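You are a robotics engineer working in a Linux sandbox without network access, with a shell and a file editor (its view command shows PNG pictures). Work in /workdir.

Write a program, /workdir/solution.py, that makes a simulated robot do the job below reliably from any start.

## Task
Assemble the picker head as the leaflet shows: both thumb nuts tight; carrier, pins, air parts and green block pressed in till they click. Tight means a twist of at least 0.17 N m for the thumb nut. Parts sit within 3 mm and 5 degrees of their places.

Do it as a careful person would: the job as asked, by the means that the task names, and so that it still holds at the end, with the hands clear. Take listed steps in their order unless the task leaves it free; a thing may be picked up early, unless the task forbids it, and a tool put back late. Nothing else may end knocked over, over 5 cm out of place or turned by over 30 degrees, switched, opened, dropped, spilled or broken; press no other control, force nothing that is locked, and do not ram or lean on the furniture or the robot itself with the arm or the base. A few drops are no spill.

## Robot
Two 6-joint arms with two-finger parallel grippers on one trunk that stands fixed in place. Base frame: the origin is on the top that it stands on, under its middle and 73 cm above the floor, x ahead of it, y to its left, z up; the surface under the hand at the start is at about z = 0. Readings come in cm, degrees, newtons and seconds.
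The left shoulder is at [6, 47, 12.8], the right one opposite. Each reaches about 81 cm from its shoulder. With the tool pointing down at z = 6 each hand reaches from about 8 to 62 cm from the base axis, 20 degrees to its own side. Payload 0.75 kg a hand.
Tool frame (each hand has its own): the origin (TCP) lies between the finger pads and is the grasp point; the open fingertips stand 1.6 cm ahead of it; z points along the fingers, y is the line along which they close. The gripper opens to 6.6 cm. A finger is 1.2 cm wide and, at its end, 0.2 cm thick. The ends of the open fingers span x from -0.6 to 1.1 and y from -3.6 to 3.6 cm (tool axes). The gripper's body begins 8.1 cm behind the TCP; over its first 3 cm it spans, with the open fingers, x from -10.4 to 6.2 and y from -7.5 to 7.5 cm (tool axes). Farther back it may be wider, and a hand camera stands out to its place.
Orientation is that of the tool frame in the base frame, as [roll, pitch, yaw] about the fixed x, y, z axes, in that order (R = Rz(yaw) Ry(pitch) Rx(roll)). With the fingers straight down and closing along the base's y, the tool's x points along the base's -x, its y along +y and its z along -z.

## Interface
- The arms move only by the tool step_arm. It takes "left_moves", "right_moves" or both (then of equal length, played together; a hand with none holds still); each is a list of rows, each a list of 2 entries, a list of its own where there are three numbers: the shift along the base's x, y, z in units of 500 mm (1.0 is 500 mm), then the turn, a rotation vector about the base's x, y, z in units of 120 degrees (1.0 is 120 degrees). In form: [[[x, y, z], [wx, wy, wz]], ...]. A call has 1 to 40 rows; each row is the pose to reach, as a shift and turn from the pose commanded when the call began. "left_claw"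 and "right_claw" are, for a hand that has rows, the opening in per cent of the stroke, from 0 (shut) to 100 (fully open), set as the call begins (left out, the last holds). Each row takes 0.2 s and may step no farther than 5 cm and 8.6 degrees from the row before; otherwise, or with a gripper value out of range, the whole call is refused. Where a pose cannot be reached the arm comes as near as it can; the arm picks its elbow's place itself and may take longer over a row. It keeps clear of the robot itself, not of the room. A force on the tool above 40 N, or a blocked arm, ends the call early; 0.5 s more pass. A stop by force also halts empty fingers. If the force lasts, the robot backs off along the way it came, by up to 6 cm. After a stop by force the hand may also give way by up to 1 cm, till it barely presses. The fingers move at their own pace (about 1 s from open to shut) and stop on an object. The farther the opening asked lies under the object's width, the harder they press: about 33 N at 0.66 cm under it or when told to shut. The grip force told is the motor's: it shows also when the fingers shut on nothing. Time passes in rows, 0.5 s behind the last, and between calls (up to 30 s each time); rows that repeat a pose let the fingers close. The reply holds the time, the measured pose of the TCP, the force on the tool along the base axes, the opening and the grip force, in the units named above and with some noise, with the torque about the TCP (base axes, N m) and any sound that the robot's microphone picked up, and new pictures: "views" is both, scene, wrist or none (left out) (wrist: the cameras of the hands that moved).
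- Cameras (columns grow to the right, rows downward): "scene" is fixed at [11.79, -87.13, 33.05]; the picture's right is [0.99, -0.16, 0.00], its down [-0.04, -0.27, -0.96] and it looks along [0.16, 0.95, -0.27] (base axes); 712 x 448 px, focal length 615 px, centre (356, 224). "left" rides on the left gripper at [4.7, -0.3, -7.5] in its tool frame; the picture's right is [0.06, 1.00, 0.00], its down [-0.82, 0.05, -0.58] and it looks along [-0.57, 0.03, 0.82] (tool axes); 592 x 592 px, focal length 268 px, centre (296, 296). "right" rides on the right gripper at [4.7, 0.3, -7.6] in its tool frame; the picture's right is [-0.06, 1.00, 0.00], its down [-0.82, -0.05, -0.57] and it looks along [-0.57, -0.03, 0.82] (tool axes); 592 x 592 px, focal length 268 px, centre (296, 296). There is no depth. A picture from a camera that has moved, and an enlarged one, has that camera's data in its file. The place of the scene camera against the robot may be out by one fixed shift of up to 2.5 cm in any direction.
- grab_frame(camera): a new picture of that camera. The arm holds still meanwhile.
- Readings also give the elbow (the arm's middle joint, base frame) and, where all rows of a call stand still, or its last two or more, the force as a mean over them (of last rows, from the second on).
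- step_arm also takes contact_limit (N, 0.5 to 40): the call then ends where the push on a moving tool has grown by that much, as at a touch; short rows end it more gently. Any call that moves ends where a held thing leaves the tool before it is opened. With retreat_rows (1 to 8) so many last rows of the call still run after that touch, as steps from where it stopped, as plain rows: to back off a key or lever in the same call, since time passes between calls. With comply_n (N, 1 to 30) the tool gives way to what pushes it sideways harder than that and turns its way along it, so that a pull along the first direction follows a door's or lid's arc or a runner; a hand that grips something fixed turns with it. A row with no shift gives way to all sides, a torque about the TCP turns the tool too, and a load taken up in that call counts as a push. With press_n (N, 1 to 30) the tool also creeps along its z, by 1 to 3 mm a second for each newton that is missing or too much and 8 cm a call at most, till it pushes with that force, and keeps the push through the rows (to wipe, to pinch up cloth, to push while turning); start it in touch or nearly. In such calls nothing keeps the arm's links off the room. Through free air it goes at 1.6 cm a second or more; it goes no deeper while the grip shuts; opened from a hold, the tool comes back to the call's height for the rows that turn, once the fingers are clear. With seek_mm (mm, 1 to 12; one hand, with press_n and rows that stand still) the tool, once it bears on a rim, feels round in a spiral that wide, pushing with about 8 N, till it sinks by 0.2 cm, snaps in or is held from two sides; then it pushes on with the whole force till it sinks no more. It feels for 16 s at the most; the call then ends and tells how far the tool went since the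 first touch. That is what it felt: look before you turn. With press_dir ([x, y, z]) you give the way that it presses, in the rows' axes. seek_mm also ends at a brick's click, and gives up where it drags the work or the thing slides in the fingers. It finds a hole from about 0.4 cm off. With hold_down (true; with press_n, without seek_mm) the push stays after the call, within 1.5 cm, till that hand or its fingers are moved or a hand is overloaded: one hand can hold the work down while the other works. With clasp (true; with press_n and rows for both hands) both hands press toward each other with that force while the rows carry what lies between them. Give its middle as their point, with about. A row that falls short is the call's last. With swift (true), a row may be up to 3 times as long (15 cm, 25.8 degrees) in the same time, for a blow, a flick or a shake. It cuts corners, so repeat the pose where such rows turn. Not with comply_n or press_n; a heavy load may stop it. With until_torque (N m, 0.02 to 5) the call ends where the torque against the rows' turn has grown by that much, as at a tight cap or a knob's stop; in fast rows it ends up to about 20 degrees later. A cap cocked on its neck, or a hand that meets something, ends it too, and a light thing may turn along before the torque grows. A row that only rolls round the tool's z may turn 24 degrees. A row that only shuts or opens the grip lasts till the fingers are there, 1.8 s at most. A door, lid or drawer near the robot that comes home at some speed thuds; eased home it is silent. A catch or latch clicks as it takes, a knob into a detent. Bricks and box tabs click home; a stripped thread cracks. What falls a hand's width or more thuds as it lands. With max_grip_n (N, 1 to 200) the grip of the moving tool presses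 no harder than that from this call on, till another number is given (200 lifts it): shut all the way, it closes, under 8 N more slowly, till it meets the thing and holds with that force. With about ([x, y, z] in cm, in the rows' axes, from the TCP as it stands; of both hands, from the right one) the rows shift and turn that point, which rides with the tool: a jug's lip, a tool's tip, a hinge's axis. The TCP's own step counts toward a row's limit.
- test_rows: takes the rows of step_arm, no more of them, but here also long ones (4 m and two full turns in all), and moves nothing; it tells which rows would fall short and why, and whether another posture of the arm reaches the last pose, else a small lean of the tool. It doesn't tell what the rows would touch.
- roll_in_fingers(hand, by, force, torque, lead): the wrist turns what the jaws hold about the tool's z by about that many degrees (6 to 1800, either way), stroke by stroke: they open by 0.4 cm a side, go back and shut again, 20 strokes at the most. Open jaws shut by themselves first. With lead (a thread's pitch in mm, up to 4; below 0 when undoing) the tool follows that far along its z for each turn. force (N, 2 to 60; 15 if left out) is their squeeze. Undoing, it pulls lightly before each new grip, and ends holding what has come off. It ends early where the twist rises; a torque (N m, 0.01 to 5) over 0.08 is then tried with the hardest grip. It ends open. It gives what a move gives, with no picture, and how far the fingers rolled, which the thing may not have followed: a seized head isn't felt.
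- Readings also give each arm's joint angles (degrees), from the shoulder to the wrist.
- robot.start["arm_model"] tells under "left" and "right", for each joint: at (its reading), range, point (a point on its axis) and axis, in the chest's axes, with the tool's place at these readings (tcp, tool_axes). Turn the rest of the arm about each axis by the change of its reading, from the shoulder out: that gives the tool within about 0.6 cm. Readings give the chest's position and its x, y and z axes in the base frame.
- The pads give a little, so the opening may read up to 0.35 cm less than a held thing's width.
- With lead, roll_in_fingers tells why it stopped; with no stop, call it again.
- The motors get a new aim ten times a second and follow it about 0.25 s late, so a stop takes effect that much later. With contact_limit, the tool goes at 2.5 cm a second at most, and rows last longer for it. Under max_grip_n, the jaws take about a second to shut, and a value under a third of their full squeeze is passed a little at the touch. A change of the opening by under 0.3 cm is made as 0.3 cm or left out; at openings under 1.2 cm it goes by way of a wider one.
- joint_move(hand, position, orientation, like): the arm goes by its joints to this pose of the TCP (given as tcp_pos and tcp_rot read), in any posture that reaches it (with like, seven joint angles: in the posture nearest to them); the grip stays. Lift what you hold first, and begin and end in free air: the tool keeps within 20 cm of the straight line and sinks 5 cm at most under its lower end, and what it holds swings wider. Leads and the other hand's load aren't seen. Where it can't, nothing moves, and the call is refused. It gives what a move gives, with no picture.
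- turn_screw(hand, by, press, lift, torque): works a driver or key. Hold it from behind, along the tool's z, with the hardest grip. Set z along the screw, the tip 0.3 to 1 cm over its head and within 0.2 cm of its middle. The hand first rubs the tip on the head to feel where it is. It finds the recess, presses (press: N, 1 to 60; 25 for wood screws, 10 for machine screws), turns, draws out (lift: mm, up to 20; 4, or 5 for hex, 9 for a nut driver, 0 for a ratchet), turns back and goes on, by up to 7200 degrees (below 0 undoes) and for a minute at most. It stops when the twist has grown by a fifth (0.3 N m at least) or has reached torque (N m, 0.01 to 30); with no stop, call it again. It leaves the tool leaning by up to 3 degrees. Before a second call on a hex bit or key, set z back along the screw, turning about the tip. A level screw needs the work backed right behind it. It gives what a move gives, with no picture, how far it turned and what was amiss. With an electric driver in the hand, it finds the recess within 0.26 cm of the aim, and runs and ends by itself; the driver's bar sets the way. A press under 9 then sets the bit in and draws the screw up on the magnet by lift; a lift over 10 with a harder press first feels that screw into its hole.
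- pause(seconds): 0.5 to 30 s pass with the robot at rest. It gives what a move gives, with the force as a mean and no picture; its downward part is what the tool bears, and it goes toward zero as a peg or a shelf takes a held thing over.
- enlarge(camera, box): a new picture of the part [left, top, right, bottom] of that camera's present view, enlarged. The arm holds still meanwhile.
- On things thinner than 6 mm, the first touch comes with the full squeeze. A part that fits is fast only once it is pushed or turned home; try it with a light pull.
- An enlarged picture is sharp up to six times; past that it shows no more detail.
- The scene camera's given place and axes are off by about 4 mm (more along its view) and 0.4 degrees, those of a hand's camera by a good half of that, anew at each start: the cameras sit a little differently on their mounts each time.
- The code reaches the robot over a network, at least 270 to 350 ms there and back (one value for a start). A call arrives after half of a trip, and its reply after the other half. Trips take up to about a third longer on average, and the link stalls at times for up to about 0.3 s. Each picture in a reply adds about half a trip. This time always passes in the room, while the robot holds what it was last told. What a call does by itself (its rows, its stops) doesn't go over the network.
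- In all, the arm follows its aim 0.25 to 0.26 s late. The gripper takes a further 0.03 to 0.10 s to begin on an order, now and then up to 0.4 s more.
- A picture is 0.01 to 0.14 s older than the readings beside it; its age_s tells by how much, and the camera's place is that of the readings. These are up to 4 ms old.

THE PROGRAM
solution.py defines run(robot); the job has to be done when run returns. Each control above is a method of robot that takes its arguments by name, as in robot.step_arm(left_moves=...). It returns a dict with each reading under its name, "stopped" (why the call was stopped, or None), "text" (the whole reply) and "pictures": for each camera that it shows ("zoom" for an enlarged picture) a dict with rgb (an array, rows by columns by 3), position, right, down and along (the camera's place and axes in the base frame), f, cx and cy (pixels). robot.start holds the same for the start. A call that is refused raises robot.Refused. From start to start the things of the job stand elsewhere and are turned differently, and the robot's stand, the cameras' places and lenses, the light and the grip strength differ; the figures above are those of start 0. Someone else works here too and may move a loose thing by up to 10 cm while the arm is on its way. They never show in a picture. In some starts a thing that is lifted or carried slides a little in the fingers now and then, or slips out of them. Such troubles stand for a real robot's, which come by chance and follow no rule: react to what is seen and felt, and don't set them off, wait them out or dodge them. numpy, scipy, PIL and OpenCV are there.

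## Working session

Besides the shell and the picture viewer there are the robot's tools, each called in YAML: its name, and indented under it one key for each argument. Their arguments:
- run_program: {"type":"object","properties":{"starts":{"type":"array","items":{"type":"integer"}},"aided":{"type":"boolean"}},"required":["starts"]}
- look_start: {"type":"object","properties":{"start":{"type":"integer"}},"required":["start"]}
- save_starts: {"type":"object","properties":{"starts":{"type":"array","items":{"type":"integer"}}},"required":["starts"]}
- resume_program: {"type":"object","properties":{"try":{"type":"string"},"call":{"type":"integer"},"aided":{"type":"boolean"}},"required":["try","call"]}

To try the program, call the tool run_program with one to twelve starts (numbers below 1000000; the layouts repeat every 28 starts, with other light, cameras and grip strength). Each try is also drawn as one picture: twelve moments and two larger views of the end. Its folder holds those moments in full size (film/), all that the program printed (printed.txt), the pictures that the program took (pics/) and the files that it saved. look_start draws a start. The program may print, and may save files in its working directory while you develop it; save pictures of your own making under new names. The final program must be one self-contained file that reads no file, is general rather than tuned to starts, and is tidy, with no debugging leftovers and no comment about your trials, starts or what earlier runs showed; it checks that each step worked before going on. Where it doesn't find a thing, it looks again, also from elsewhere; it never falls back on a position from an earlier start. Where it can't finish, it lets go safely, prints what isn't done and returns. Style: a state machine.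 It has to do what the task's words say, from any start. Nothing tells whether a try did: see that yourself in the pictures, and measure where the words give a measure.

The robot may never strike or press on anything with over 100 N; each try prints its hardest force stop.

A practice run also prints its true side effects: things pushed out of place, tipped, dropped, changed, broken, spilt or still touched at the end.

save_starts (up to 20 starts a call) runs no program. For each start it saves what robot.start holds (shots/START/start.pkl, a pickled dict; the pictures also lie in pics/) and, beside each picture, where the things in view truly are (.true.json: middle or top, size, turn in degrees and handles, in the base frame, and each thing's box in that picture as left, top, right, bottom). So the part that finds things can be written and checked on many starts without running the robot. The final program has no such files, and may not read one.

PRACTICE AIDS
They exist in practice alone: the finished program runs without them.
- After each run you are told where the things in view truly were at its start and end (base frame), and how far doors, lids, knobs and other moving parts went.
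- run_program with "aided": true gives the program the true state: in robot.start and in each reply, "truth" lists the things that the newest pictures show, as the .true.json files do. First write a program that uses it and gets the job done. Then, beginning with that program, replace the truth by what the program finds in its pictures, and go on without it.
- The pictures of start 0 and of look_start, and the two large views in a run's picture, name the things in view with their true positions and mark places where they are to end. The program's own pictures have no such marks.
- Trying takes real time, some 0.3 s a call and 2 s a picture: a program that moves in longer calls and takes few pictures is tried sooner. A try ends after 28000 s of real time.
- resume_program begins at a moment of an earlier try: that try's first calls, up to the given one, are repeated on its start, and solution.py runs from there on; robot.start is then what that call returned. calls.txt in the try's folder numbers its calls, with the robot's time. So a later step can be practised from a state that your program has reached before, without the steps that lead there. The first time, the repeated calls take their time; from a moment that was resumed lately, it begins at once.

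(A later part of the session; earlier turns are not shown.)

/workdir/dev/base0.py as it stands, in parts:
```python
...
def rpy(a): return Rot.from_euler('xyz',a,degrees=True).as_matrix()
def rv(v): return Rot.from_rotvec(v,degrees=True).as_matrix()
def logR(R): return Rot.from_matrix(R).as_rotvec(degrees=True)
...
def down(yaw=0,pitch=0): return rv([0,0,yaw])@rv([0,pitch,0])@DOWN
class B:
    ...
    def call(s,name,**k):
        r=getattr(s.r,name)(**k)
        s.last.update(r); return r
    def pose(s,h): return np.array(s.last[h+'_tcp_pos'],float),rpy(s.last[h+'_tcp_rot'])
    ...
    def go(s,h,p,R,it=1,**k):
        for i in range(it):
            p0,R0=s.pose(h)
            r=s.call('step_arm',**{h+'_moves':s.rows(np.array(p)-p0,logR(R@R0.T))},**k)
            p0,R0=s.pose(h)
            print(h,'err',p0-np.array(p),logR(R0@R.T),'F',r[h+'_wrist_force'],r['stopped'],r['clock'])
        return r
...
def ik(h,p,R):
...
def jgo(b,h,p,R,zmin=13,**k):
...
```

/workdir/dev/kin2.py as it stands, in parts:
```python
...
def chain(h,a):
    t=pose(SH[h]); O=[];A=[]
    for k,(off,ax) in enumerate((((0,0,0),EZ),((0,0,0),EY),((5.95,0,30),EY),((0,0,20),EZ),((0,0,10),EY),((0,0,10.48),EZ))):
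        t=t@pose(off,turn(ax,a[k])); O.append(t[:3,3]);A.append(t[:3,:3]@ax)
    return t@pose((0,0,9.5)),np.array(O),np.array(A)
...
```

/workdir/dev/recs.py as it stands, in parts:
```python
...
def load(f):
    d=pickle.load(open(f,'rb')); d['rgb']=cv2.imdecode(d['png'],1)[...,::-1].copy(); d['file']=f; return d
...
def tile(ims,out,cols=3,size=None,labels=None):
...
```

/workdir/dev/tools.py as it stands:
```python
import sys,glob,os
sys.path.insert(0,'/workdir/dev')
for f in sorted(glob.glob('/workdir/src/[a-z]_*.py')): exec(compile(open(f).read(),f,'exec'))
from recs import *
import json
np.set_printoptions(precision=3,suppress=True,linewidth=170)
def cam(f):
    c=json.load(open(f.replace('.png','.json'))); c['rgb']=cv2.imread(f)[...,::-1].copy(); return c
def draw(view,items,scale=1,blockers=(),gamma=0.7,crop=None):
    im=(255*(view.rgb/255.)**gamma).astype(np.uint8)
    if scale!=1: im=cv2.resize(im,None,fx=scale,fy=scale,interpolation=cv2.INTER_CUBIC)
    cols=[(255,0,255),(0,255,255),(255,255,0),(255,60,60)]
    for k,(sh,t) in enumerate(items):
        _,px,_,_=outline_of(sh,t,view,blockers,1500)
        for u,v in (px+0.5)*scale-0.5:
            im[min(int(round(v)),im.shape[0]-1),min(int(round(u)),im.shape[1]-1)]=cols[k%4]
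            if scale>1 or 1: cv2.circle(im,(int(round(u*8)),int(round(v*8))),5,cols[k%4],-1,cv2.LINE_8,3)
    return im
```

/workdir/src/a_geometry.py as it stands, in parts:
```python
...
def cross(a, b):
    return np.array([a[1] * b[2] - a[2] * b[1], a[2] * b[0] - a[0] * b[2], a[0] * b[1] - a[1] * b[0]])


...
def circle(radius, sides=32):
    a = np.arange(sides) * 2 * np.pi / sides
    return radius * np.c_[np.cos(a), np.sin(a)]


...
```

View /workdir/pics/a.png

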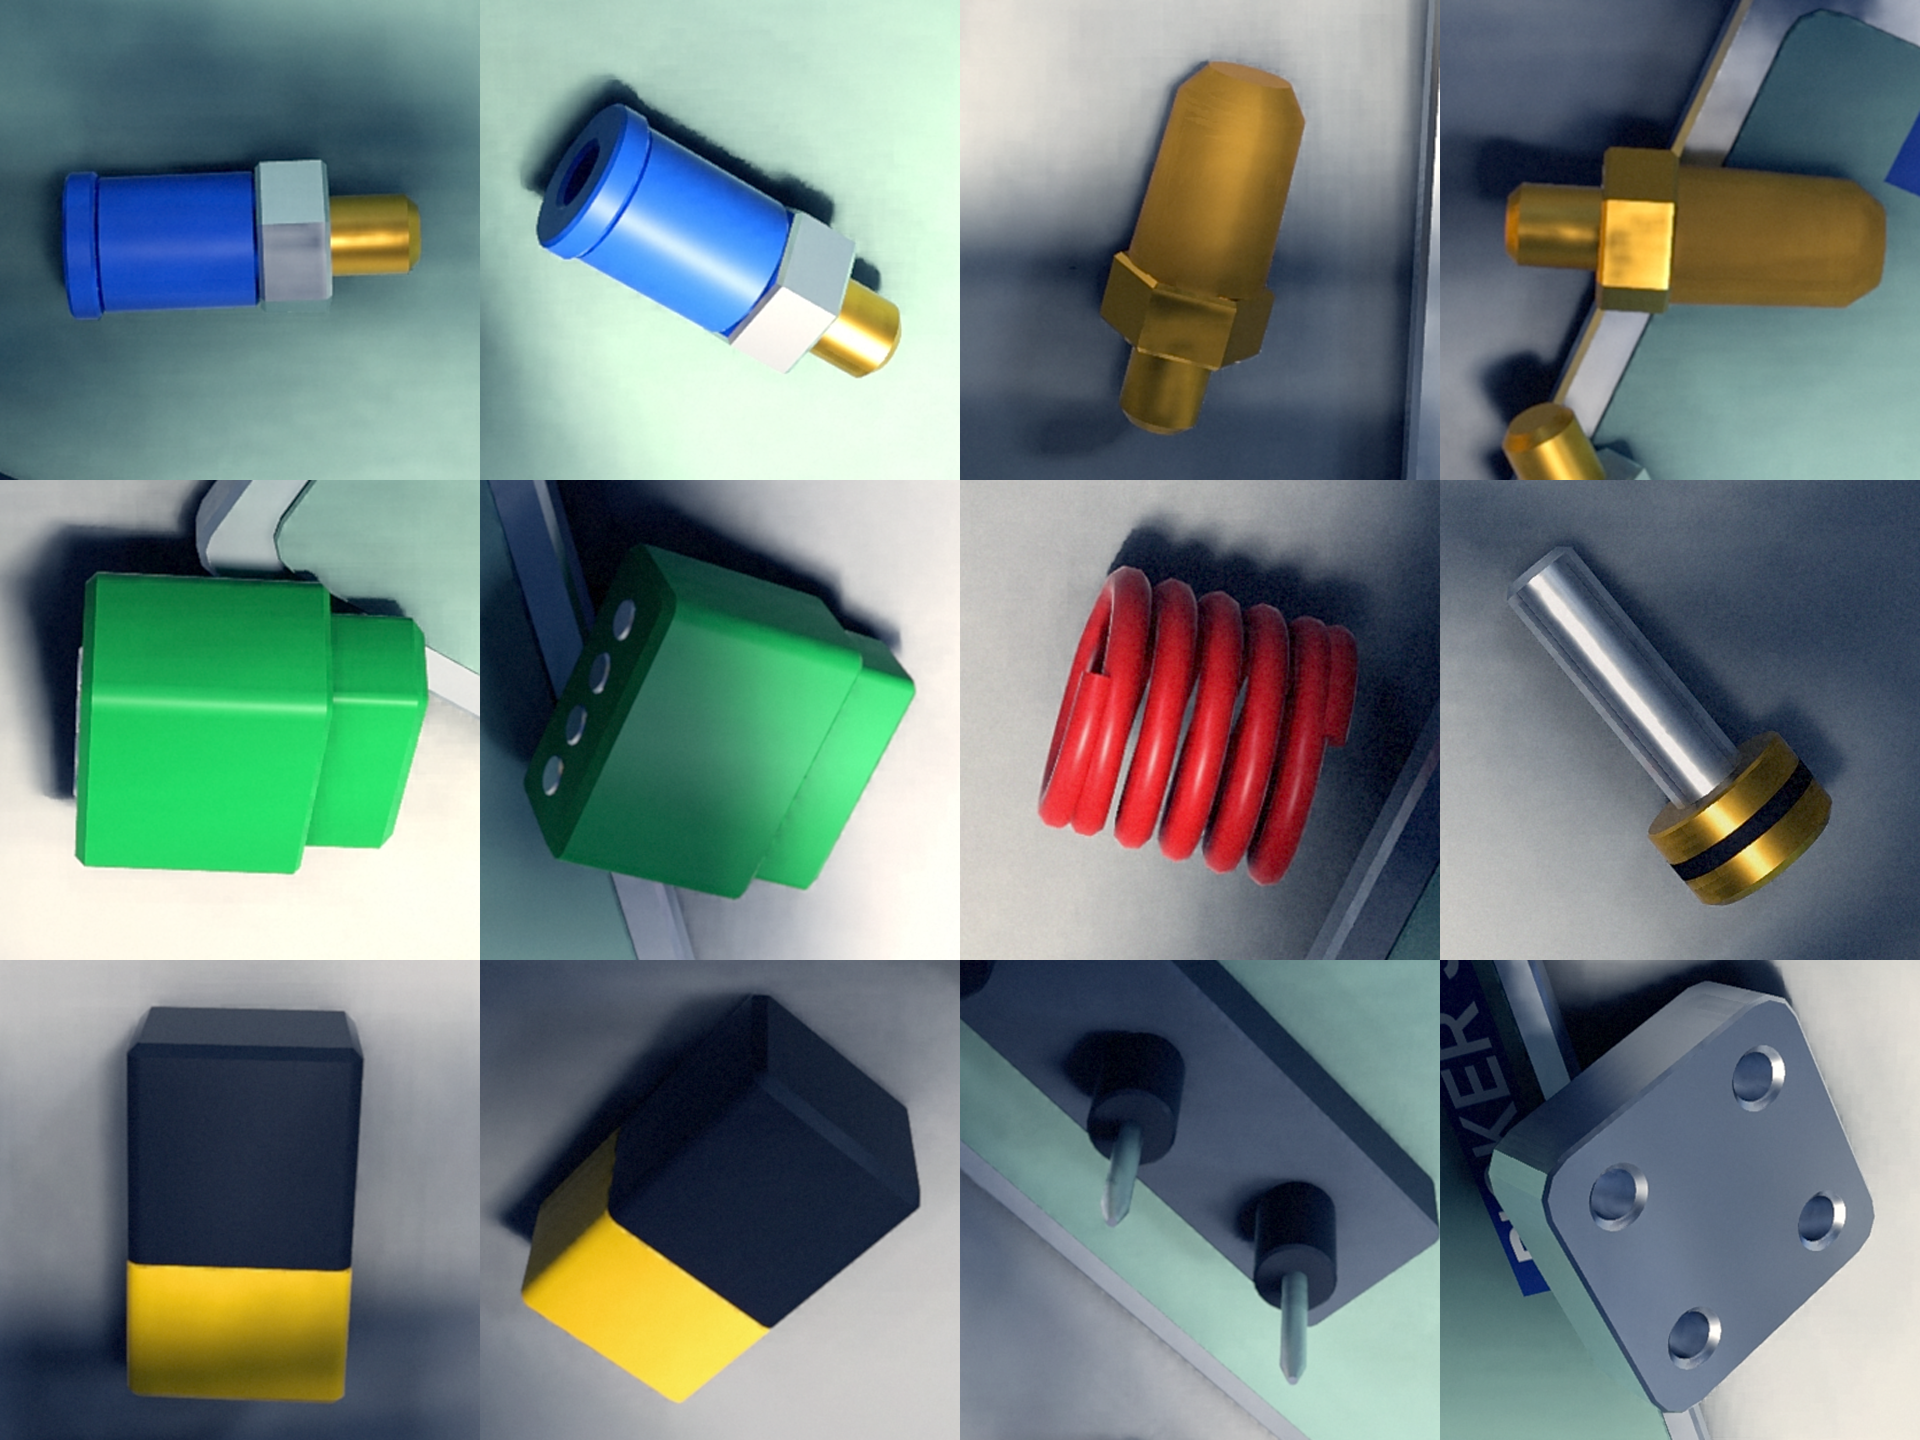

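```bash
cd /workdir; cat dev/base0.py > solution.py; cat >> solution.py <<'E'

def run(robot):
    b=B(robot); rng=np.random.default_rng(1); log=[]
    b.go('left',[25,30,25],down())
    h='right'
    for P,R in (([33,-5,14],down(50)),([30,-15,14],down(60,-50)),([20,-30,10],down(0))):
        jgo(b,h,np.array(P,float),R)
        log.append(('new',dict(b.last)))
        for k in range(45):
            s=[0.1,0.3,1.0][k%3]
            p0,R0=b.pose(h)
            d=rng.normal(size=3)*s*0.6+0.3*(np.array(P)-p0); w=rng.normal(size=3)*s*1.2+0.3*logR(R@R0.T)
            if k%9==8: d*=0; w*=0
            n=1 if k%2 else 3
            r=b.call('step_arm',right_moves=[[list(d/50),list(w/120)]]*n)
            log.append((d,w,n,{a:v for a,v in r.items() if a!='pictures'}))
        r=robot.pause(seconds=5); log.append((d*0,w*0,25,{a:v for a,v in r.items() if a!='pictures'}))
    print(r['text'])
    for l in log:
        if isinstance(l[0],str): l[1].pop('pictures',None)
    pickle.dump(log,open('log.pkl','wb'))
E
```

```text
(no output)
```

run_program:
  starts: [1,2]

```text
start 1: the program ran to its end; ended at 202 s after 142 calls; force stops 0; side effects: none; picture: runs/010_start1/film.png
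truly, at the start (base frame, cm): insulating plate middle [37.8, 30.5, 2.0], turned -90.0 degrees; cylinder block middle [21.0, 30.5, 3.1], turned -90.0 degrees; return spring middle [7.3, 3.4, 1.1], turned 7.0 degrees; brass piston middle [18.1, 7.3, 3.5], turned 90.0 degrees; end plate middle [29.4, 30.5, 2.0], turned -90.0 degrees; code reader middle [47.2, -19.6, 1.2], turned 3.0 degrees; thumb nut middle [13.1, 20.8, 0.8], turned 100.0 degrees; thumb nut middle [16.5, -13.6, 1.6], turned -24.0 degrees; pin carrier middle [25.4, -13.8, 2.0], turned -65.0 degrees; gripper pin middle [38.5, -8.0, 3.6], turned -90.0 degrees; gripper pin middle [38.5, -11.0, 3.6], turned -90.0 degrees; gripper pin middle [38.5, -14.0, 3.6], turned -90.0 degrees; gripper pin middle [38.5, -17.0, 3.6], turned -90.0 degrees; air fitting middle [22.1, -20.9, 1.5], turned 137.0 degrees; air silencer middle [18.4, -21.6, 1.5], turned -160.0 degrees; terminal block middle [14.3, -2.6, 1.1], turned 180.0 degrees
truly, at the end (base frame, cm): insulating plate middle [37.8, 30.5, 2.0], turned -90.0 degrees; cylinder block middle [21.0, 30.5, 3.1], turned -90.0 degrees; return spring middle [7.3, 3.4, 1.1], turned 7.0 degrees; brass piston middle [18.1, 7.3, 3.5], turned 90.0 degrees; end plate middle [29.4, 30.5, 2.0], turned -90.0 degrees; code reader middle [47.2, -19.6, 1.2], turned 3.0 degrees; thumb nut middle [13.1, 20.8, 0.8], turned 100.0 degrees; thumb nut middle [16.5, -13.6, 1.6], turned -24.0 degrees; pin carrier middle [25.4, -13.8, 2.0], turned -65.0 degrees; gripper pin middle [38.5, -8.0, 3.6], turned -90.0 degrees; gripper pin middle [38.5, -11.0, 3.6], turned -90.0 degrees; gripper pin middle [38.5, -14.0, 3.6], turned -90.0 degrees; gripper pin middle [38.5, -17.0, 3.6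], turned -90.0 degrees; air fitting middle [22.1, -20.9, 1.5], turned 137.0 degrees; air silencer middle [18.4, -21.6, 1.5], turned -160.0 degrees; terminal block middle [14.3, -2.6, 1.1], turned 180.0 degrees
left err [ 0.1  -0.15  0.02] [ 0.3  0.4 -0.1] F [9.5, -7.7, 7.4] None 1.7
clock: 201.8
left_tcp_pos: [24.88, 29.97, 25.2]
left_tcp_rot: [-179.8, 0.0, 179.9]
left_wrist_force: [0.2, -0.3, 0.1]
left_mean force: [0.19, -0.05, 0.05]
left_wrist_torque: [0.01, 0.01, 0.01]
left_opening: 6.59
left_gripper_force: 0.1
left_joint angles: [42.0, -19.7, 0.0, 105.7, 0.1, 94.0, 41.8]
left_elbow: [2.61, 49.99, 43.09]
right_tcp_pos: [19.62, -29.89, 9.95]
right_tcp_rot: [178.9, 2.2, 178.7]
right_wrist_force: [-2.1, -3.9, 0.0]
right_mean force: [-3.02, -5.03, -1.84]
right_wrist_torque: [0.2, -0.02, 0.04]
right_opening: 6.59
right_gripper_force: 0.1
right_joint angles: [52.5, -22.6, 0.0, 138.0, -1.2, 62.4, 54.2]
right_elbow: [2.29, -51.81, 42.8]
chest position: [-0.0, 0.0, 12.81]
chest axes: [[1.0, 0.0, 0.0], [0.0, 1.0, 0.0], [0.0, 0.0, 1.0]]

start 2: the program ran to its end; ended at 194 s after 142 calls; force stops 0; side effects: none; picture: runs/010_start2/film.png
truly, at the start (base frame, cm): insulating plate middle [42.8, 20.5, 2.0], turned -90.0 degrees; cylinder block middle [11.3, 8.9, 2.3], turned -65.0 degrees; return spring middle [12.8, -4.2, 1.1], turned 127.0 degrees; brass piston middle [28.9, 15.3, 3.5], turned -16.0 degrees; end plate middle [34.4, 20.5, 2.0], turned -90.0 degrees; code reader middle [41.8, -31.4, 3.4], turned 83.0 degrees; thumb nut middle [28.5, 8.2, 1.6], turned 60.0 degrees; thumb nut middle [29.7, -14.0, 1.6], turned 159.0 degrees; pin carrier middle [21.2, -14.6, 2.0], turned 16.0 degrees; gripper pin middle [43.5, -18.0, 3.6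], turned -90.0 degrees; gripper pin middle [43.5, -21.0, 3.6], turned -90.0 degrees; gripper pin middle [43.5, -24.0, 3.6], turned -90.0 degrees; gripper pin middle [43.5, -27.0, 3.6], turned -90.0 degrees; air fitting middle [46.5, -27.8, 1.5], turned -176.0 degrees; air silencer middle [26.0, -25.5, 1.5], turned 88.0 degrees; terminal block middle [47.3, -15.0, 1.5], turned 0.0 degrees
truly, at the end (base frame, cm): insulating plate middle [42.8, 20.5, 2.0], turned -90.0 degrees; cylinder block middle [11.3, 8.9, 2.3], turned -65.0 degrees; return spring middle [12.8, -4.2, 1.1], turned 127.0 degrees; brass piston middle [28.9, 15.3, 3.5], turned -16.0 degrees; end plate middle [34.4, 20.5, 2.0], turned -90.0 degrees; code reader middle [41.8, -31.4, 3.4], turned 83.0 degrees; thumb nut middle [28.5, 8.2, 1.6], turned 60.0 degrees; thumb nut middle [29.7, -14.0, 1.6], turned 159.0 degrees; pin carrier middle [21.2, -14.6, 2.0], turned 16.0 degrees; gripper pin middle [43.5, -18.0, 3.6], turned -90.0 degrees; gripper pin middle [43.5, -21.0, 3.6], turned -90.0 degrees; gripper pin middle [43.5, -24.0, 3.6], turned -90.0 degrees; gripper pin middle [43.5, -27.0, 3.6], turned -90.0 degrees; air fitting middle [46.5, -27.8, 1.5], turned -176.0 degrees; air silencer middle [26.0, -25.5, 1.5], turned 88.0 degrees; terminal block middle [47.3, -15.0, 1.5], turned 0.0 degrees
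left err [ 0.17 -0.17  0.42] [-0.4  0.1  0.2] F [6.2, -7.8, 4.8] None 2.5
clock: 193.8
left_tcp_pos: [24.95, 30.1, 25.63]
left_tcp_rot: [-179.3, 0.1, -179.8]
left_wrist_force: [-0.8, 0.0, 0.3]
left_mean force: [-0.09, -0.06, -0.02]
left_wrist_torque: [-0.01, -0.01, 0.03]
left_opening: 6.6
left_gripper_force: 0.1
left_joint angles: [41.4, -20.0, 0.0, 105.1, 0.5, 94.4, 41.6]
left_elbow: [2.5, 50.11, 43.0]
right_tcp_pos: [19.49, -29.9, 10.04]
right_tcp_rot: [178.6, 2.1, 178.8]
right_wrist_force: [-5.1, -3.2, 0.7]
right_mean force: [-5.16, -4.96, -0.52]
right_wrist_torque: [-0.08, 0.14, -0.06]
right_opening: 6.6
right_gripper_force: 0.1
right_joint angles: [52.5, -22.9, 0.0, 138.1, -0.9, 62.5, 54.0]
right_elbow: [2.19, -51.89, 42.81]
chest position: [0.0, -0.01, 12.81]
chest axes: [[1.0, 0.0, 0.0], [0.0, 1.0, 0.0], [0.0, 0.0, 1.0]]
```

```bash
ls /workdir/runs
```

```text
002_start0
004_start1
005_start1
005_start8
006_start7
007_start1
007_start13
007_start2
008_start1
009_start1
010_start1
010_start2
```

```bash
cd /workdir; cat > dev/fr1.py <<'E'
from base0 import *
import sys
from kin2 import chain
for run in ('010_start1','010_start2'):
  log=pickle.load(open(f'runs/{run}/log.pkl','rb'))
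  segs=[]
  for l in log:
    if isinstance(l[0],str): segs.append([l[1]])
    else: segs[-1].append(l)
  for si,S in enumerate(segs):
    r=S[0]; p=np.array(r['right_tcp_pos']); R=rpy(r['right_tcp_rot'])
    q0=ik('right',p,R); Q=[];C=[];T=[];N=[];tt=[]
    for d,w,n,r in S[1:]:
        p=p+d; R=rv(w)@R
        qc=ik('right',p,R); pm=np.array(r['right_tcp_pos']); q=ik('right',pm,rpy(r['right_tcp_rot']))
        t,O,A=chain('right',q)
        J=np.r_[np.cross(A,t[:3,3]-O).T/100,A.T]
        T.append(J.T@np.r_[r['right_wrist_force'],r['right_wrist_torque']]); Q.append(q);C.append(qc);N.append(n);tt.append(r['clock'])
    Q,C,T=map(np.array,(Q,C,T)); E=C-Q
    print(run,si,'q',Q[0])
    for j in range(6):
        A=np.c_[T[:,j],np.ones(len(T))]; k=np.linalg.lstsq(A,E[:,j],rcond=None)[0]
        print('  j',j,'err range %.2f %.2f'%(E[:,j].min(),E[:,j].max()),'tau range %.2f %.2f'%(T[:,j].min(),T[:,j].max()),'deg/Nm %.2f'%k[0],'res %.3f'%np.std(E[:,j]-A@k))
    if si==0 and run=='010_start1':
        for i in range(1,24): print(N[i],'%.1f'%(tt[i]-tt[i-1]),'dc',C[i]-C[i-1],'dq',Q[i]-Q[i-1],'e',E[i])
E
cd dev; sed -n 1,25p kin2.py; cd ..; PYTHONPATH=dev python dev/fr1.py
```

```text
from tools import *
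out=pickle.load(open('dev/kin.pkl','rb'))
SH={'left':np.array([6,47,12.8]),'right':np.array([6,-47,12.8])};SG={'left':-1,'right':1}
def joints(rd,h):
    q=rd[h+'_joint angles']; s=SG[h]
    return np.array([s*q[0],q[1],q[3],s*q[4],q[5],s*q[6]])
def chain(h,a):
    t=pose(SH[h]); O=[];A=[]
    for k,(off,ax) in enumerate((((0,0,0),EZ),((0,0,0),EY),((5.95,0,30),EY),((0,0,20),EZ),((0,0,10),EY),((0,0,10.48),EZ))):
        t=t@pose(off,turn(ax,a[k])); O.append(t[:3,3]);A.append(t[:3,:3]@ax)
    return t@pose((0,0,9.5)),np.array(O),np.array(A)
if __name__=='__main__':
  for run in ('runs/007_start13','runs/007_start2'):
    for g in out[run]:
        h=g['h']; a=joints(g['read'],h); t,O,A=chain(h,a)
        true=g['cam']@inv(g['given'])@g['tool']
        e=twist_between(g['tool'],true)
        J=np.r_[np.cross(A,t[:3,3]-O).T,A.T]
        if g['tag']=='small' and run!='runs/007_start13': continue
        if h=='right' and run=='runs/007_start2': continue
        if h=='left' and run=='runs/007_start13' and g['tag']=='small': continue
        et=np.r_[g['tool'][:3,:3].T@e[:3],np.degrees(g['tool'][:3,:3].T@e[3:])]
        print(h[0],g['tag'][0],'%.2f'%g['score'],np.round(a).astype(int),np.round(e[:3],2),np.round(et[3:],1),'dq',np.round(np.degrees(np.linalg.solve(J,e)),2))Traceback (most recent call last):
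  File "/workdir/dev/fr1.py", line 1, in <module>
    from base0 import *
  File "/workdir/dev/base0.py", line 32, in <module>
    import cv2
ModuleNotFoundError: No module named 'cv2'
```

```bash
cd /workdir; echo $PYTHONPATH; python dev/fr1.py
```

```text
010_start1 0 q [56.978 29.171 64.51   0.621 86.444  7.04 ]
  j 0 err range -0.41 0.17 tau range -0.60 0.54 deg/Nm -0.19 res 0.136
  j 1 err range -2.44 0.37 tau range -1.98 3.26 deg/Nm -0.02 res 0.758
  j 2 err range -1.36 0.76 tau range -4.94 5.05 deg/Nm -0.12 res 0.304
  j 3 err range -0.51 0.28 tau range -0.28 0.24 deg/Nm -0.16 res 0.168
  j 4 err range -0.60 0.98 tau range -3.52 3.24 deg/Nm 0.10 res 0.360
  j 5 err range -0.29 0.66 tau range -0.07 0.07 deg/Nm -3.36 res 0.229
1 1.1 dc [ 0.218  0.138 -0.246 -0.12  -0.012 -0.003] dq [ 0.098  0.173 -0.364 -0.     0.191  0.   ] e [ 0.045  0.031 -0.578 -0.127  0.275 -0.016]
3 1.4 dc [ 0.253 -1.096  2.507  0.24  -2.033  0.567] dq [ 0.213  0.031  1.346  0.014 -1.279  0.098] e [ 0.085 -1.096  0.583  0.099 -0.478  0.453]
1 1.1 dc [-0.018  0.071 -0.407 -0.076  0.382 -0.099] dq [ 0.01  -0.008  0.052  0.    -0.044  0.009] e [ 0.058 -1.016  0.124  0.023 -0.052  0.345]
3 1.4 dc [ 0.262 -1.038  1.466 -0.21  -0.327  0.226] dq [ 0.328 -0.064  1.592 -0.165 -0.501  0.335] e [-0.008 -1.99  -0.002 -0.022  0.123  0.236]
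1 1.1 dc [-2.615 -0.758  0.998  1.984 -2.138 -3.594] dq [-2.324 -0.449  0.636  1.916 -1.927 -3.071] e [-0.298 -2.3    0.359  0.046 -0.089 -0.287]
3 1.5 dc [ 0.618 -0.088 -0.598 -0.87   0.711  0.974] dq [ 0.146 -0.202  0.002 -0.318  0.022  0.085] e [ 0.174 -2.185 -0.241 -0.506  0.599  0.602]
1 1.1 dc [ 0.452 -0.062 -0.482 -0.623  0.713  0.904] dq [ 0.53  -0.001 -0.363 -0.876  0.815  1.054] e [ 0.095 -2.246 -0.36  -0.253  0.498  0.452]
3 1.5 dc [0. 0. 0. 0. 0. 0.] dq [ 0.052 -0.081 -0.039 -0.01   0.019  0.054] e [ 0.043 -2.165 -0.322 -0.243  0.479  0.398]
1 1.0 dc [ 0.339  0.193 -0.87  -0.499  0.688  0.503] dq [ 0.474 -0.093 -0.618 -0.424  0.546  0.427] e [-0.093 -1.88  -0.574 -0.317  0.621  0.474]
3 1.5 dc [ 0.323  0.768 -1.146 -0.408  0.894  0.635] dq [ 0.342 -0.034 -1.21  -0.555  0.895  0.9  ] e [-0.112 -1.078 -0.51  -0.171  0.619  0.209]
1 1.1 dc [-0.279  1.976 -1.212  1.335  0.038 -0.016] dq [-0.058  0.855 -1.084  1.006  0.205  0.063] e [-0.333  0.043 -0.638  0.159  0.453  0.129]
3 1.4 dc [ 0.209  0.019 -0.003 -0.344  0.12   0.321] dq [ 0.01   0.071 -0.099 -0.002  0.026  0.111] e [-0.134 -0.009 -0.542 -0.183  0.546  0.339]
1 1.2 dc [ 0.292 -0.446  0.527 -0.826 -0.212  0.649] dq [ 0.086 -0.027  0.037 -0.591  0.159  0.534] e [ 0.072 -0.429 -0.051 -0.419  0.176  0.454]
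3 1.5 dc [-0.321  1.873 -2.34   0.276  0.973 -1.131] dq [ 0.082  1.071 -1.028 -0.169  0.184 -0.404] e [-0.331  0.373 -1.364  0.025  0.965 -0.273]
1 1.0 dc [ 0.012 -0.066 -0.052 -0.047  0.349  0.198] dq [-0.045  0.266 -0.486  0.025  0.419 -0.044] e [-0.273  0.042 -0.931 -0.048  0.895 -0.031]
3 1.5 dc [ 0.18  -0.504  1.176 -0.271 -0.822 -0.211] dq [ 0.135  0.066  0.329 -0.198 -0.369 -0.054] e [-0.229 -0.528 -0.084 -0.12   0.442 -0.188]
1 1.0 dc [0. 0. 0. 0. 0. 0.] dq [ 0.01  -0.008  0.071 -0.    -0.063  0.009] e [-0.238 -0.52  -0.154 -0.12   0.505 -0.197]
3 1.5 dc [-0.043 -0.232  0.157 -0.091  0.118 -0.17 ] dq [-0.009  0.011  0.173  0.025  0.016 -0.211] e [-0.272 -0.763 -0.17  -0.236  0.607 -0.157]
1 1.1 dc [ 0.144 -0.592  0.869 -0.309 -0.612 -0.047] dq [ 0.018 -0.051  0.622 -0.462 -0.213 -0.147] e [-0.147 -1.304  0.078 -0.083  0.209 -0.056]
3 1.4 dc [-2.585  0.274  1.892  3.01  -1.112 -1.56 ] dq [-2.343  0.031  2.226  2.819 -1.221 -1.514] e [-0.389 -1.062 -0.256  0.107  0.318 -0.102]
1 1.1 dc [ 0.881 -0.361 -0.523 -0.863  0.472  0.666] dq [ 0.628 -0.015  0.01  -0.5   -0.065  0.473] e [-0.136 -1.408 -0.789 -0.256  0.855  0.09 ]
3 1.5 dc [ 0.781 -0.17  -0.866 -0.917  0.811  1.025] dq [ 0.662 -0.045 -0.766 -0.788  0.878  0.659] e [-0.016 -1.533 -0.889 -0.385  0.787  0.456]
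1 1.0 dc [-0.448 -2.61   4.634  0.549 -3.902 -0.669] dq [-0.125 -1.974  3.755  0.138 -3.304 -0.12 ] e [-0.34  -2.169 -0.01   0.026  0.189 -0.093]
010_start1 1 q [ 48.566 -11.126 134.921  54.41   11.268 -60.752]
  j 0 err range -0.42 0.42 tau range -0.77 0.87 deg/Nm -0.07 res 0.187
  j 1 err range -0.29 1.47 tau range -1.42 2.74 deg/Nm -0.42 res 0.391
  j 2 err range -0.98 1.90 tau range -2.97 2.84 deg/Nm -0.17 res 0.667
  j 3 err range -3.04 24.42 tau range -0.26 0.18 deg/Nm 13.63 res 6.230
  j 4 err range -2.58 0.86 tau range -0.97 1.04 deg/Nm 0.22 res 0.901
  j 5 err range -23.68 3.03 tau range -0.08 0.07 deg/Nm -8.32 res 6.213
010_start1 2 q [ 52.052 -20.798 135.39   -1.589  65.804  52.518]
  j 0 err range -0.40 0.91 tau range -0.39 0.39 deg/Nm -0.66 res 0.235
  j 1 err range 0.03 2.10 tau range -1.06 1.06 deg/Nm -0.15 res 0.546
  j 2 err range -0.98 0.49 tau range -3.37 3.43 deg/Nm -0.14 res 0.221
  j 3 err range -0.26 0.44 tau range -0.38 0.33 deg/Nm 0.25 res 0.161
  j 4 err range -1.29 0.15 tau range -2.38 1.78 deg/Nm -0.05 res 0.332
  j 5 err range -0.64 0.96 tau range -0.07 0.08 deg/Nm -1.74 res 0.312
010_start2 0 q [56.961 29.317 64.402  0.708 86.293  7.116]
  j 0 err range -0.21 0.38 tau range -0.64 0.60 deg/Nm -0.32 res 0.116
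  j 1 err range -2.52 0.21 tau range -2.60 3.67 deg/Nm -0.04 res 0.760
  j 2 err range -0.42 1.71 tau range -5.67 5.86 deg/Nm -0.11 res 0.431
  j 3 err range -0.58 0.20 tau range -0.32 0.32 deg/Nm 0.18 res 0.150
  j 4 err range -0.50 0.94 tau range -4.28 3.92 deg/Nm 0.06 res 0.353
  j 5 err range -0.10 0.82 tau range -0.08 0.06 deg/Nm -3.65 res 0.171
010_start2 1 q [ 48.632 -10.983 135.024  57.572  11.068 -64.177]
  j 0 err range 0.04 0.90 tau range -1.44 1.48 deg/Nm -0.12 res 0.190
  j 1 err range -0.29 1.84 tau range -2.07 3.30 deg/Nm -0.38 res 0.425
  j 2 err range -1.18 1.75 tau range -4.02 3.37 deg/Nm -0.21 res 0.637
  j 3 err range -6.78 21.70 tau range -0.29 0.23 deg/Nm 13.51 res 6.237
  j 4 err range -2.53 0.92 tau range -1.29 1.18 deg/Nm 0.27 res 0.909
  j 5 err range -21.00 7.23 tau range -0.14 0.10 deg/Nm 21.68 res 6.267
010_start2 2 q [ 51.763 -21.848 135.664  -1.351  65.969  51.816]
  j 0 err range -0.28 0.60 tau range -0.43 0.42 deg/Nm -0.27 res 0.192
  j 1 err range -0.88 1.07 tau range -1.11 1.18 deg/Nm -0.02 res 0.573
  j 2 err range -0.66 0.73 tau range -4.15 4.40 deg/Nm -0.12 res 0.152
  j 3 err range -0.24 0.42 tau range -0.40 0.52 deg/Nm -0.14 res 0.155
  j 4 err range -0.70 0.06 tau range -2.74 2.40 deg/Nm -0.02 res 0.188
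  j 5 err range -0.78 0.28 tau range -0.05 0.08 deg/Nm -2.19 res 0.265
```

```bash
cd /workdir; cat > dev/fr2.py <<'E'
from base0 import *
from kin2 import chain
def segs_of(run):
  log=pickle.load(open(f'runs/{run}/log.pkl','rb')); segs=[]
  for l in log:
    if isinstance(l[0],str): segs.append([l[1]])
    else: segs[-1].append(l)
  out=[]
  for S in segs:
    r=S[0]; p=np.array(r['right_tcp_pos']); R=rpy(r['right_tcp_rot'])
    Q=[];C=[];W=[];N=[];tt=[]
    for d,w,n,r in S[1:]:
        p=p+d; R=rv(w)@R
        C.append(ik('right',p,R)); Q.append(ik('right',np.array(r['right_tcp_pos']),rpy(r['right_tcp_rot'])))
        W.append(np.r_[r['right_wrist_force'],r['right_wrist_torque']]);N.append(n);tt.append(r['clock'])
    out.append(list(map(np.array,(Q,C,W,N,tt))))
  return out
if __name__=='__main__':
 for run in ('010_start1','010_start2'):
  for si,(Q,C,W,N,tt) in enumerate(segs_of(run)):
    if si==1: continue
    E=C-Q; A=np.c_[E,np.ones(len(E))]
    M=np.linalg.lstsq(A,W,rcond=None)[0]; print(run,si,'res',np.std(W-A@M,0),'of',np.std(W,0)); M=M[:6].T
    print(M)
    t,O,Ax=chain('right',Q.mean(0)); J=np.r_[np.cross(Ax,t[:3,3]-O).T/100,Ax.T]
    print('pinv(Jv^T)'); print(np.linalg.pinv(J[:3].T))
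    print('inv(J^T)'); print(np.linalg.inv(J.T))
E
python dev/fr2.py | head -64
```

```text
010_start1 0 res [2.75  4.069 2.108 0.126 0.109 0.028] of [5.793 8.786 3.753 0.25  0.158 0.033]
[[ -4.879  -3.098  11.787  -0.178   6.33   -0.079]
 [-12.79   -4.973  17.281  -0.298   9.185   1.837]
 [ -5.153   1.649   8.807   0.129   2.76    0.038]
 [  0.834  -0.053  -0.223   0.094   0.298  -0.064]
 [ -0.354   0.001   0.064  -0.339  -0.249  -0.133]
 [  0.019   0.001  -0.002   0.052  -0.014   0.055]]
pinv(Jv^T)
[[-1.454  0.699 -1.167 -0.578 -1.377 -0.   ]
 [ 0.946  1.083 -1.799  0.385 -2.126 -0.   ]
 [-0.002 -1.724 -0.48   0.004  0.483  0.   ]]
inv(J^T)
[[-1.685  2.182 -3.628 -0.002  1.462 -1.671]
 [ 1.1    3.344 -5.56  -0.001  2.206  1.121]
 [ 0.    -0.351 -2.763 -0.003  3.114  0.03 ]
 [-0.22  -0.668  1.113  0.549 -1.281 -0.28 ]
 [-0.337  0.437 -0.72   0.84   0.834 -0.402]
 [ 0.     0.008 -0.013 -0.001  0.015 -1.   ]]
010_start1 2 res [1.631 1.757 1.593 0.168 0.128 0.027] of [3.606 4.388 3.337 0.23  0.194 0.033]
[[ 3.656 -4.804  4.058 -0.996 -0.603 -2.052]
 [ 0.155 -5.036  6.7   -0.375  1.708 -0.121]
 [ 1.493  2.99   7.78   1.578  0.099 -0.197]
 [-0.184  0.056 -0.045 -0.301  0.404  0.071]
 [ 0.296 -0.046  0.014 -0.022 -0.418 -0.176]
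 [-0.023 -0.013 -0.024  0.143 -0.02   0.084]]
pinv(Jv^T)
[[-2.115  1.25  -0.984 -1.734 -1.729 -0.   ]
 [ 1.743  1.548 -1.201  1.444 -2.114 -0.   ]
 [-0.006 -3.356 -1.01  -0.002  2.14   0.   ]]
inv(J^T)
[[-3.596  2.323 -1.841  0.06  -0.453 -3.626]
 [ 2.964  2.818 -2.233 -0.045 -0.608  2.979]
 [ 0.    -1.743 -2.312 -0.018  4.055  0.04 ]
 [-0.592 -0.557  0.454  0.722 -0.661 -0.909]
 [-0.718  0.463 -0.369  0.87   0.551 -1.089]
 [-0.013  0.006 -0.005  0.016  0.007 -1.02 ]]
010_start2 0 res [3.118 4.565 2.135 0.138 0.12  0.027] of [ 6.68  10.041  4.51   0.228  0.162  0.034]
[[-2.14  -5.375 13.773 -3.29  12.981 -1.139]
 [-9.306 -8.279 20.665 -5.601 18.982 -0.885]
 [-2.643  0.278 10.855 -2.906  7.536 -1.087]
 [ 0.084  0.048 -0.214  0.055  0.143  0.094]
 [ 0.035 -0.025  0.105 -0.221 -0.106 -0.148]
 [ 0.02  -0.004 -0.012  0.    -0.015  0.081]]
pinv(Jv^T)
[[-1.453  0.699 -1.167 -0.578 -1.378 -0.   ]
 [ 0.946  1.083 -1.8    0.385 -2.127 -0.   ]
 [-0.002 -1.724 -0.48   0.004  0.483  0.   ]]
inv(J^T)
[[-1.685  2.183 -3.631 -0.002  1.464 -1.671]
 [ 1.099  3.346 -5.565 -0.001  2.209  1.121]
 [ 0.    -0.35  -2.763 -0.003  3.114  0.03 ]
 [-0.22  -0.668  1.114  0.549 -1.281 -0.28 ]
 [-0.337  0.437 -0.721  0.84   0.834 -0.402]
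 [ 0.     0.008 -0.013 -0.001  0.015 -1.   ]]
010_start2 2 res [1.446 2.073 1.691 0.157 0.134 0.03 ] of [4.537 5.1   3.46  0.209 0.176 0.035]
[[ 0.722 -3.859  8.765  1.786  2.28   1.41 ]
 [-3.407 -4.821  8.754 -0.708  2.14   2.23 ]
 [-0.978  3.849  8.691  0.202 -2.565  0.644]
 [ 0.003 -0.041 -0.064 -0.197  0.619 -0.055]
 [-0.056  0.06   0.081 -0.2   -0.476  0.01 ]
 [-0.029 -0.005  0.019  0.096 -0.018  0.075]]
pinv(Jv^T)
[[-2.116  1.249 -0.983 -1.734 -1.729  0.   ]
 [ 1.742  1.55  -1.201  1.444 -2.116 -0.   ]
```

```bash
cd /workdir; cat > t.py <<'E'
import sys; sys.path.insert(0,'dev')
from fr2 import *
Q,C,W,N,tt=segs_of('010_start1')[0]; E=C-Q
t,O,Ax=chain('right',Q.mean(0)); J=np.r_[np.cross(Ax,t[:3,3]-O).T/100,Ax.T]
for i in range(len(E)):
    print(N[i],'e',E[i],'dq',(Q[i]-Q[i-1])[[1,2,4]],'F',W[i,:3],'T',W[i,3:])
E
python t.py
```

```text
3 e [-0.075  0.066 -0.695 -0.007  0.478 -0.013] dq [ 1.248 -2.204  2.137] F [ -9.4 -15.2  -4.9] T [ 0.31 -0.12 -0.02]
1 e [ 0.045  0.031 -0.578 -0.127  0.275 -0.016] dq [ 0.173 -0.364  0.191] F [ -8.9 -15.   -4.6] T [ 0.31 -0.12 -0.01]
3 e [ 0.085 -1.096  0.583  0.099 -0.478  0.453] dq [ 0.031  1.346 -1.279] F [5.7 7.8 3.9] T [-0.26  0.12  0.04]
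1 e [ 0.058 -1.016  0.124  0.023 -0.052  0.345] dq [-0.008  0.052 -0.044] F [4.8 5.3 2.1] T [-0.13  0.03  0.03]
3 e [-0.008 -1.99  -0.002 -0.022  0.123  0.236] dq [-0.064  1.592 -0.501] F [10.4 15.3  2.8] T [-0.21  0.24  0.  ]
1 e [-0.298 -2.3    0.359  0.046 -0.089 -0.287] dq [-0.449  0.636 -1.927] F [10.7 15.3  1.5] T [-0.32  0.13  0.02]
3 e [ 0.174 -2.185 -0.241 -0.506  0.599  0.602] dq [-0.202  0.002  0.022] F [ 5.8  8.8 -2. ] T [ 0.3  -0.11 -0.01]
1 e [ 0.095 -2.246 -0.36  -0.253  0.498  0.452] dq [-0.001 -0.363  0.815] F [ 1.3  0.7 -7.3] T [ 0.33 -0.15  0.04]
3 e [ 0.043 -2.165 -0.322 -0.243  0.479  0.398] dq [-0.081 -0.039  0.019] F [ 1.3  1.1 -5.1] T [ 0.28 -0.06  0.04]
1 e [-0.093 -1.88  -0.574 -0.317  0.621  0.474] dq [-0.093 -0.618  0.546] F [-0.2 -1.9 -7.1] T [ 0.29 -0.12  0.03]
3 e [-0.112 -1.078 -0.51  -0.171  0.619  0.209] dq [-0.034 -1.21   0.895] F [-4.6 -7.  -6.3] T [ 0.33 -0.13 -0.01]
1 e [-0.333  0.043 -0.638  0.159  0.453  0.129] dq [ 0.855 -1.084  0.205] F [ -9.3 -13.7  -4. ] T [ 0.03 -0.13  0.05]
3 e [-0.134 -0.009 -0.542 -0.183  0.546  0.339] dq [ 0.071 -0.099  0.026] F [ -8.5 -12.4  -3.4] T [ 0.06 -0.18  0.02]
1 e [ 0.072 -0.429 -0.051 -0.419  0.176  0.454] dq [-0.027  0.037  0.159] F [-2.3 -3.4 -0.3] T [0.09 0.01 0.07]
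3 e [-0.331  0.373 -1.364  0.025  0.965 -0.273] dq [ 1.071 -1.028  0.184] F [ -9.9 -13.8  -3.7] T [ 0.12 -0.12  0.01]
1 e [-0.273  0.042 -0.931 -0.048  0.895 -0.031] dq [ 0.266 -0.486  0.419] F [ -6.4 -10.6  -2.6] T [ 0.28 -0.22 -0.02]
3 e [-0.229 -0.528 -0.084 -0.12   0.442 -0.188] dq [ 0.066  0.329 -0.369] F [4.7 6.2 3.6] T [-0.25  0.23 -0.04]
1 e [-0.238 -0.52  -0.154 -0.12   0.505 -0.197] dq [-0.008  0.071 -0.063] F [4.3 4.7 3.5] T [-0.2   0.26 -0.06]
3 e [-0.272 -0.763 -0.17  -0.236  0.607 -0.157] dq [0.011 0.173 0.016] F [4.2 6.3 3.4] T [-0.17  0.19 -0.03]
1 e [-0.147 -1.304  0.078 -0.083  0.209 -0.056] dq [-0.051  0.622 -0.213] F [ 7.6 10.4  3.6] T [-0.21  0.24 -0.05]
3 e [-0.389 -1.062 -0.256  0.107  0.318 -0.102] dq [ 0.031  2.226 -1.221] F [7.2 9.6 3.3] T [-0.32  0.14  0.02]
1 e [-0.136 -1.408 -0.789 -0.256  0.855  0.09 ] dq [-0.015  0.01  -0.065] F [-0.2  0.8 -3.7] T [ 0.3  -0.11  0.  ]
3 e [-0.016 -1.533 -0.889 -0.385  0.787  0.456] dq [-0.045 -0.766  0.878] F [-1.6 -3.  -6.6] T [ 0.35 -0.11 -0.02]
1 e [-0.34  -2.169 -0.01   0.026  0.189 -0.093] dq [-1.974  3.755 -3.304] F [ 8.6 15.   1.4] T [-0.25  0.06 -0.01]
3 e [ 0.023 -1.744 -0.522 -0.269  0.377  0.354] dq [-0.178 -0.958  1.05 ] F [-2.1 -3.8 -4.5] T [ 0.35 -0.14  0.  ]
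1 e [-0.056 -1.164 -0.9   -0.236  0.669  0.006] dq [-0.071 -0.813  0.663] F [-2.9 -6.3 -5.4] T [ 0.32 -0.1  -0.01]
3 e [-0.079 -1.164 -0.69  -0.236  0.458 -0.019] dq [-0.001 -0.21   0.211] F [-2.5 -4.9 -4.3] T [ 0.28 -0.12 -0.03]
1 e [-0.093 -0.799 -0.884 -0.163  0.792  0.138] dq [ 0.012 -0.88   0.57 ] F [-5.4 -8.4 -4.9] T [ 0.33 -0.1   0.  ]
3 e [-0.042 -0.679 -1.002 -0.34   0.984  0.198] dq [ 0.017 -0.201  0.181] F [-4.6 -8.  -5.6] T [ 0.32 -0.13  0.02]
1 e [-0.021  0.167 -0.794 -0.26   0.614  0.072] dq [ 0.57  -1.964  2.543] F [ -8.9 -15.1  -4.7] T [ 0.23 -0.19 -0.02]
3 e [-0.411 -0.011 -0.188 -0.027  0.137  0.087] dq [ 0.21  -0.312 -0.197] F [-1.5 -3.4  1.1] T [-0.32  0.14  0.06]
1 e [-0.183 -0.183  0.269 -0.263 -0.     0.11 ] dq [ 0.058  0.497 -0.864] F [2.9 4.  4.7] T [-0.26  0.16  0.  ]
3 e [-0.279 -0.698  0.291 -0.235  0.59   0.068] dq [0.087 0.723 1.515] F [3.5 5.8 2.2] T [ 0.21 -0.23 -0.02]
1 e [-0.039 -0.928  0.218 -0.258 -0.106  0.596] dq [-0.033  0.077  0.056] F [0.4 1.3 0.3] T [-0.11 -0.03  0.01]
3 e [ 0.082 -1.568  0.588 -0.281 -0.436  0.661] dq [-0.015  0.929 -1.722] F [ 8.6 11.1  3.2] T [-0.29  0.11  0.03]
1 e [ 0.07  -1.524  0.514 -0.282 -0.406  0.648] dq [-0.044  0.073 -0.029] F [ 8.2 11.2  3.5] T [-0.28  0.1   0.02]
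3 e [ 0.016 -1.477  0.034 -0.292 -0.32   0.285] dq [-0.029  0.007 -0.07 ] F [-0.3 -0.2 -2.7] T [-0.02  0.1   0.04]
1 e [-0.049 -1.61   0.213 -0.303 -0.602  0.193] dq [ 0.066 -0.304 -0.   ] F [-2.9 -5.  -3.6] T [-0.2   0.24  0.05]
3 e [-0.142 -2.443  0.762  0.085 -0.459  0.378] dq [-1.294  2.103 -1.611] F [ 9.6 16.8  2.7] T [-0.27  0.21  0.01]
1 e [-0.318 -1.9   -0.145  0.284 -0.083 -0.249] dq [-0.105 -0.039 -0.07 ] F [-2.1 -2.5 -5. ] T [ 0.08 -0.1  -0.03]
3 e [-0.239 -0.8   -0.802  0.122  0.624 -0.089] dq [ 0.026 -1.599  1.255] F [-5.5 -7.7 -4.5] T [ 0.24 -0.23 -0.02]
1 e [-0.04  -1.089  0.054 -0.025  0.004  0.342] dq [-0.045  0.23  -0.595] F [6.8 9.3 5. ] T [-0.33  0.14  0.04]
3 e [-0.19  -0.648 -0.726 -0.085  0.642  0.213] dq [-0.029  0.106 -0.177] F [0.6 1.9 0.4] T [ 0.11 -0.11 -0.02]
1 e [-0.178 -0.529 -0.555 -0.342  0.247  0.332] dq [ 0.009 -0.013 -0.179] F [-0.8  0.   1.1] T [-0.21  0.25 -0.07]
3 e [-0.198 -0.563 -0.48  -0.243  0.19   0.302] dq [ 0.034 -0.075  0.056] F [-1.2 -1.  -0.4] T [-0.16  0.24 -0.04]
25 e [-0.155 -0.545 -0.51  -0.228  0.302  0.343] dq [-0.018  0.031 -0.112] F [-0.4 -0.2 -0.2] T [-0.14  0.17 -0.05]
```

```bash
cd /workdir; cat > t.py <<'E'
import sys; sys.path.insert(0,'dev')
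from fr2 import *
import matplotlib
E
python t.py; cat > dev/plot.py <<'E'
import cv2,numpy as np
def plots(items,out,cols=6,W=300,H=220):
    from recs import tile
    ims=[]
    for title,series in items:
        im=np.full((H,W,3),255,np.uint8)
        X=np.concatenate([s[0] for s in series]);Y=np.concatenate([s[1] for s in series])
        x0,x1,y0,y1=X.min(),X.max()+1e-9,Y.min(),Y.max()+1e-9
        for k,s in enumerate(series):
            P=np.c_[10+(W-20)*(np.array(s[0])-x0)/(x1-x0),H-22-(H-44)*(np.array(s[1])-y0)/(y1-y0)].astype(int)
            c=[(200,0,0),(0,0,220),(0,150,0),(200,120,0),(0,0,0),(150,0,150)][k%6]
            if len(s)>2: cv2.polylines(im,[P],False,c,1,cv2.LINE_AA)
            for p in P: cv2.circle(im,tuple(map(int,p)),2,c,-1)
        cv2.putText(im,title,(3,13),0,0.42,(0,0,0),1,cv2.LINE_AA)
        cv2.putText(im,'x %.2f..%.2f y %.2f..%.2f'%(x0,x1,y0,y1),(3,H-5),0,0.42,(0,0,0),1,cv2.LINE_AA)
        cv2.rectangle(im,(0,0),(W-1,H-1),(128,128,128)); ims.append(im)
    tile(ims,out,cols)
E
cat > t.py <<'E'
import sys; sys.path.insert(0,'dev')
from fr2 import *
from plot import plots
items=[]
for run,si in (('010_start1',0),('010_start1',2),('010_start2',0),('010_start2',2)):
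    Q,C,W,N,tt=segs_of(run)[si]; E=C-Q; T=[]
    for q,w in zip(Q,W):
        t,O,Ax=chain('right',q); J=np.r_[np.cross(Ax,t[:3,3]-O).T/100,Ax.T]; M=np.linalg.inv(J.T)[:3]
        tw=np.linalg.solve(Ax[3:].T,w[3:]); T.append(np.r_[np.linalg.solve(M[:,:3],w[:3]-M[:,3:]@tw),tw])
    T=np.array(T); dq=np.r_[np.zeros((1,6)),np.diff(Q,axis=0)]
    for j in range(6): items.append((f'{run} {si} j{j} e vs tau',[(E[m,j],T[m,j]) for m in (dq[:,j]>0.2,dq[:,j]<-0.2,abs(dq[:,j])<=0.2)]))
plots(items,'pics/a.png')
E
python t.py
```

```text
Traceback (most recent call last):
  File "/workdir/t.py", line 3, in <module>
    import matplotlib
ModuleNotFoundError: No module named 'matplotlib'
```

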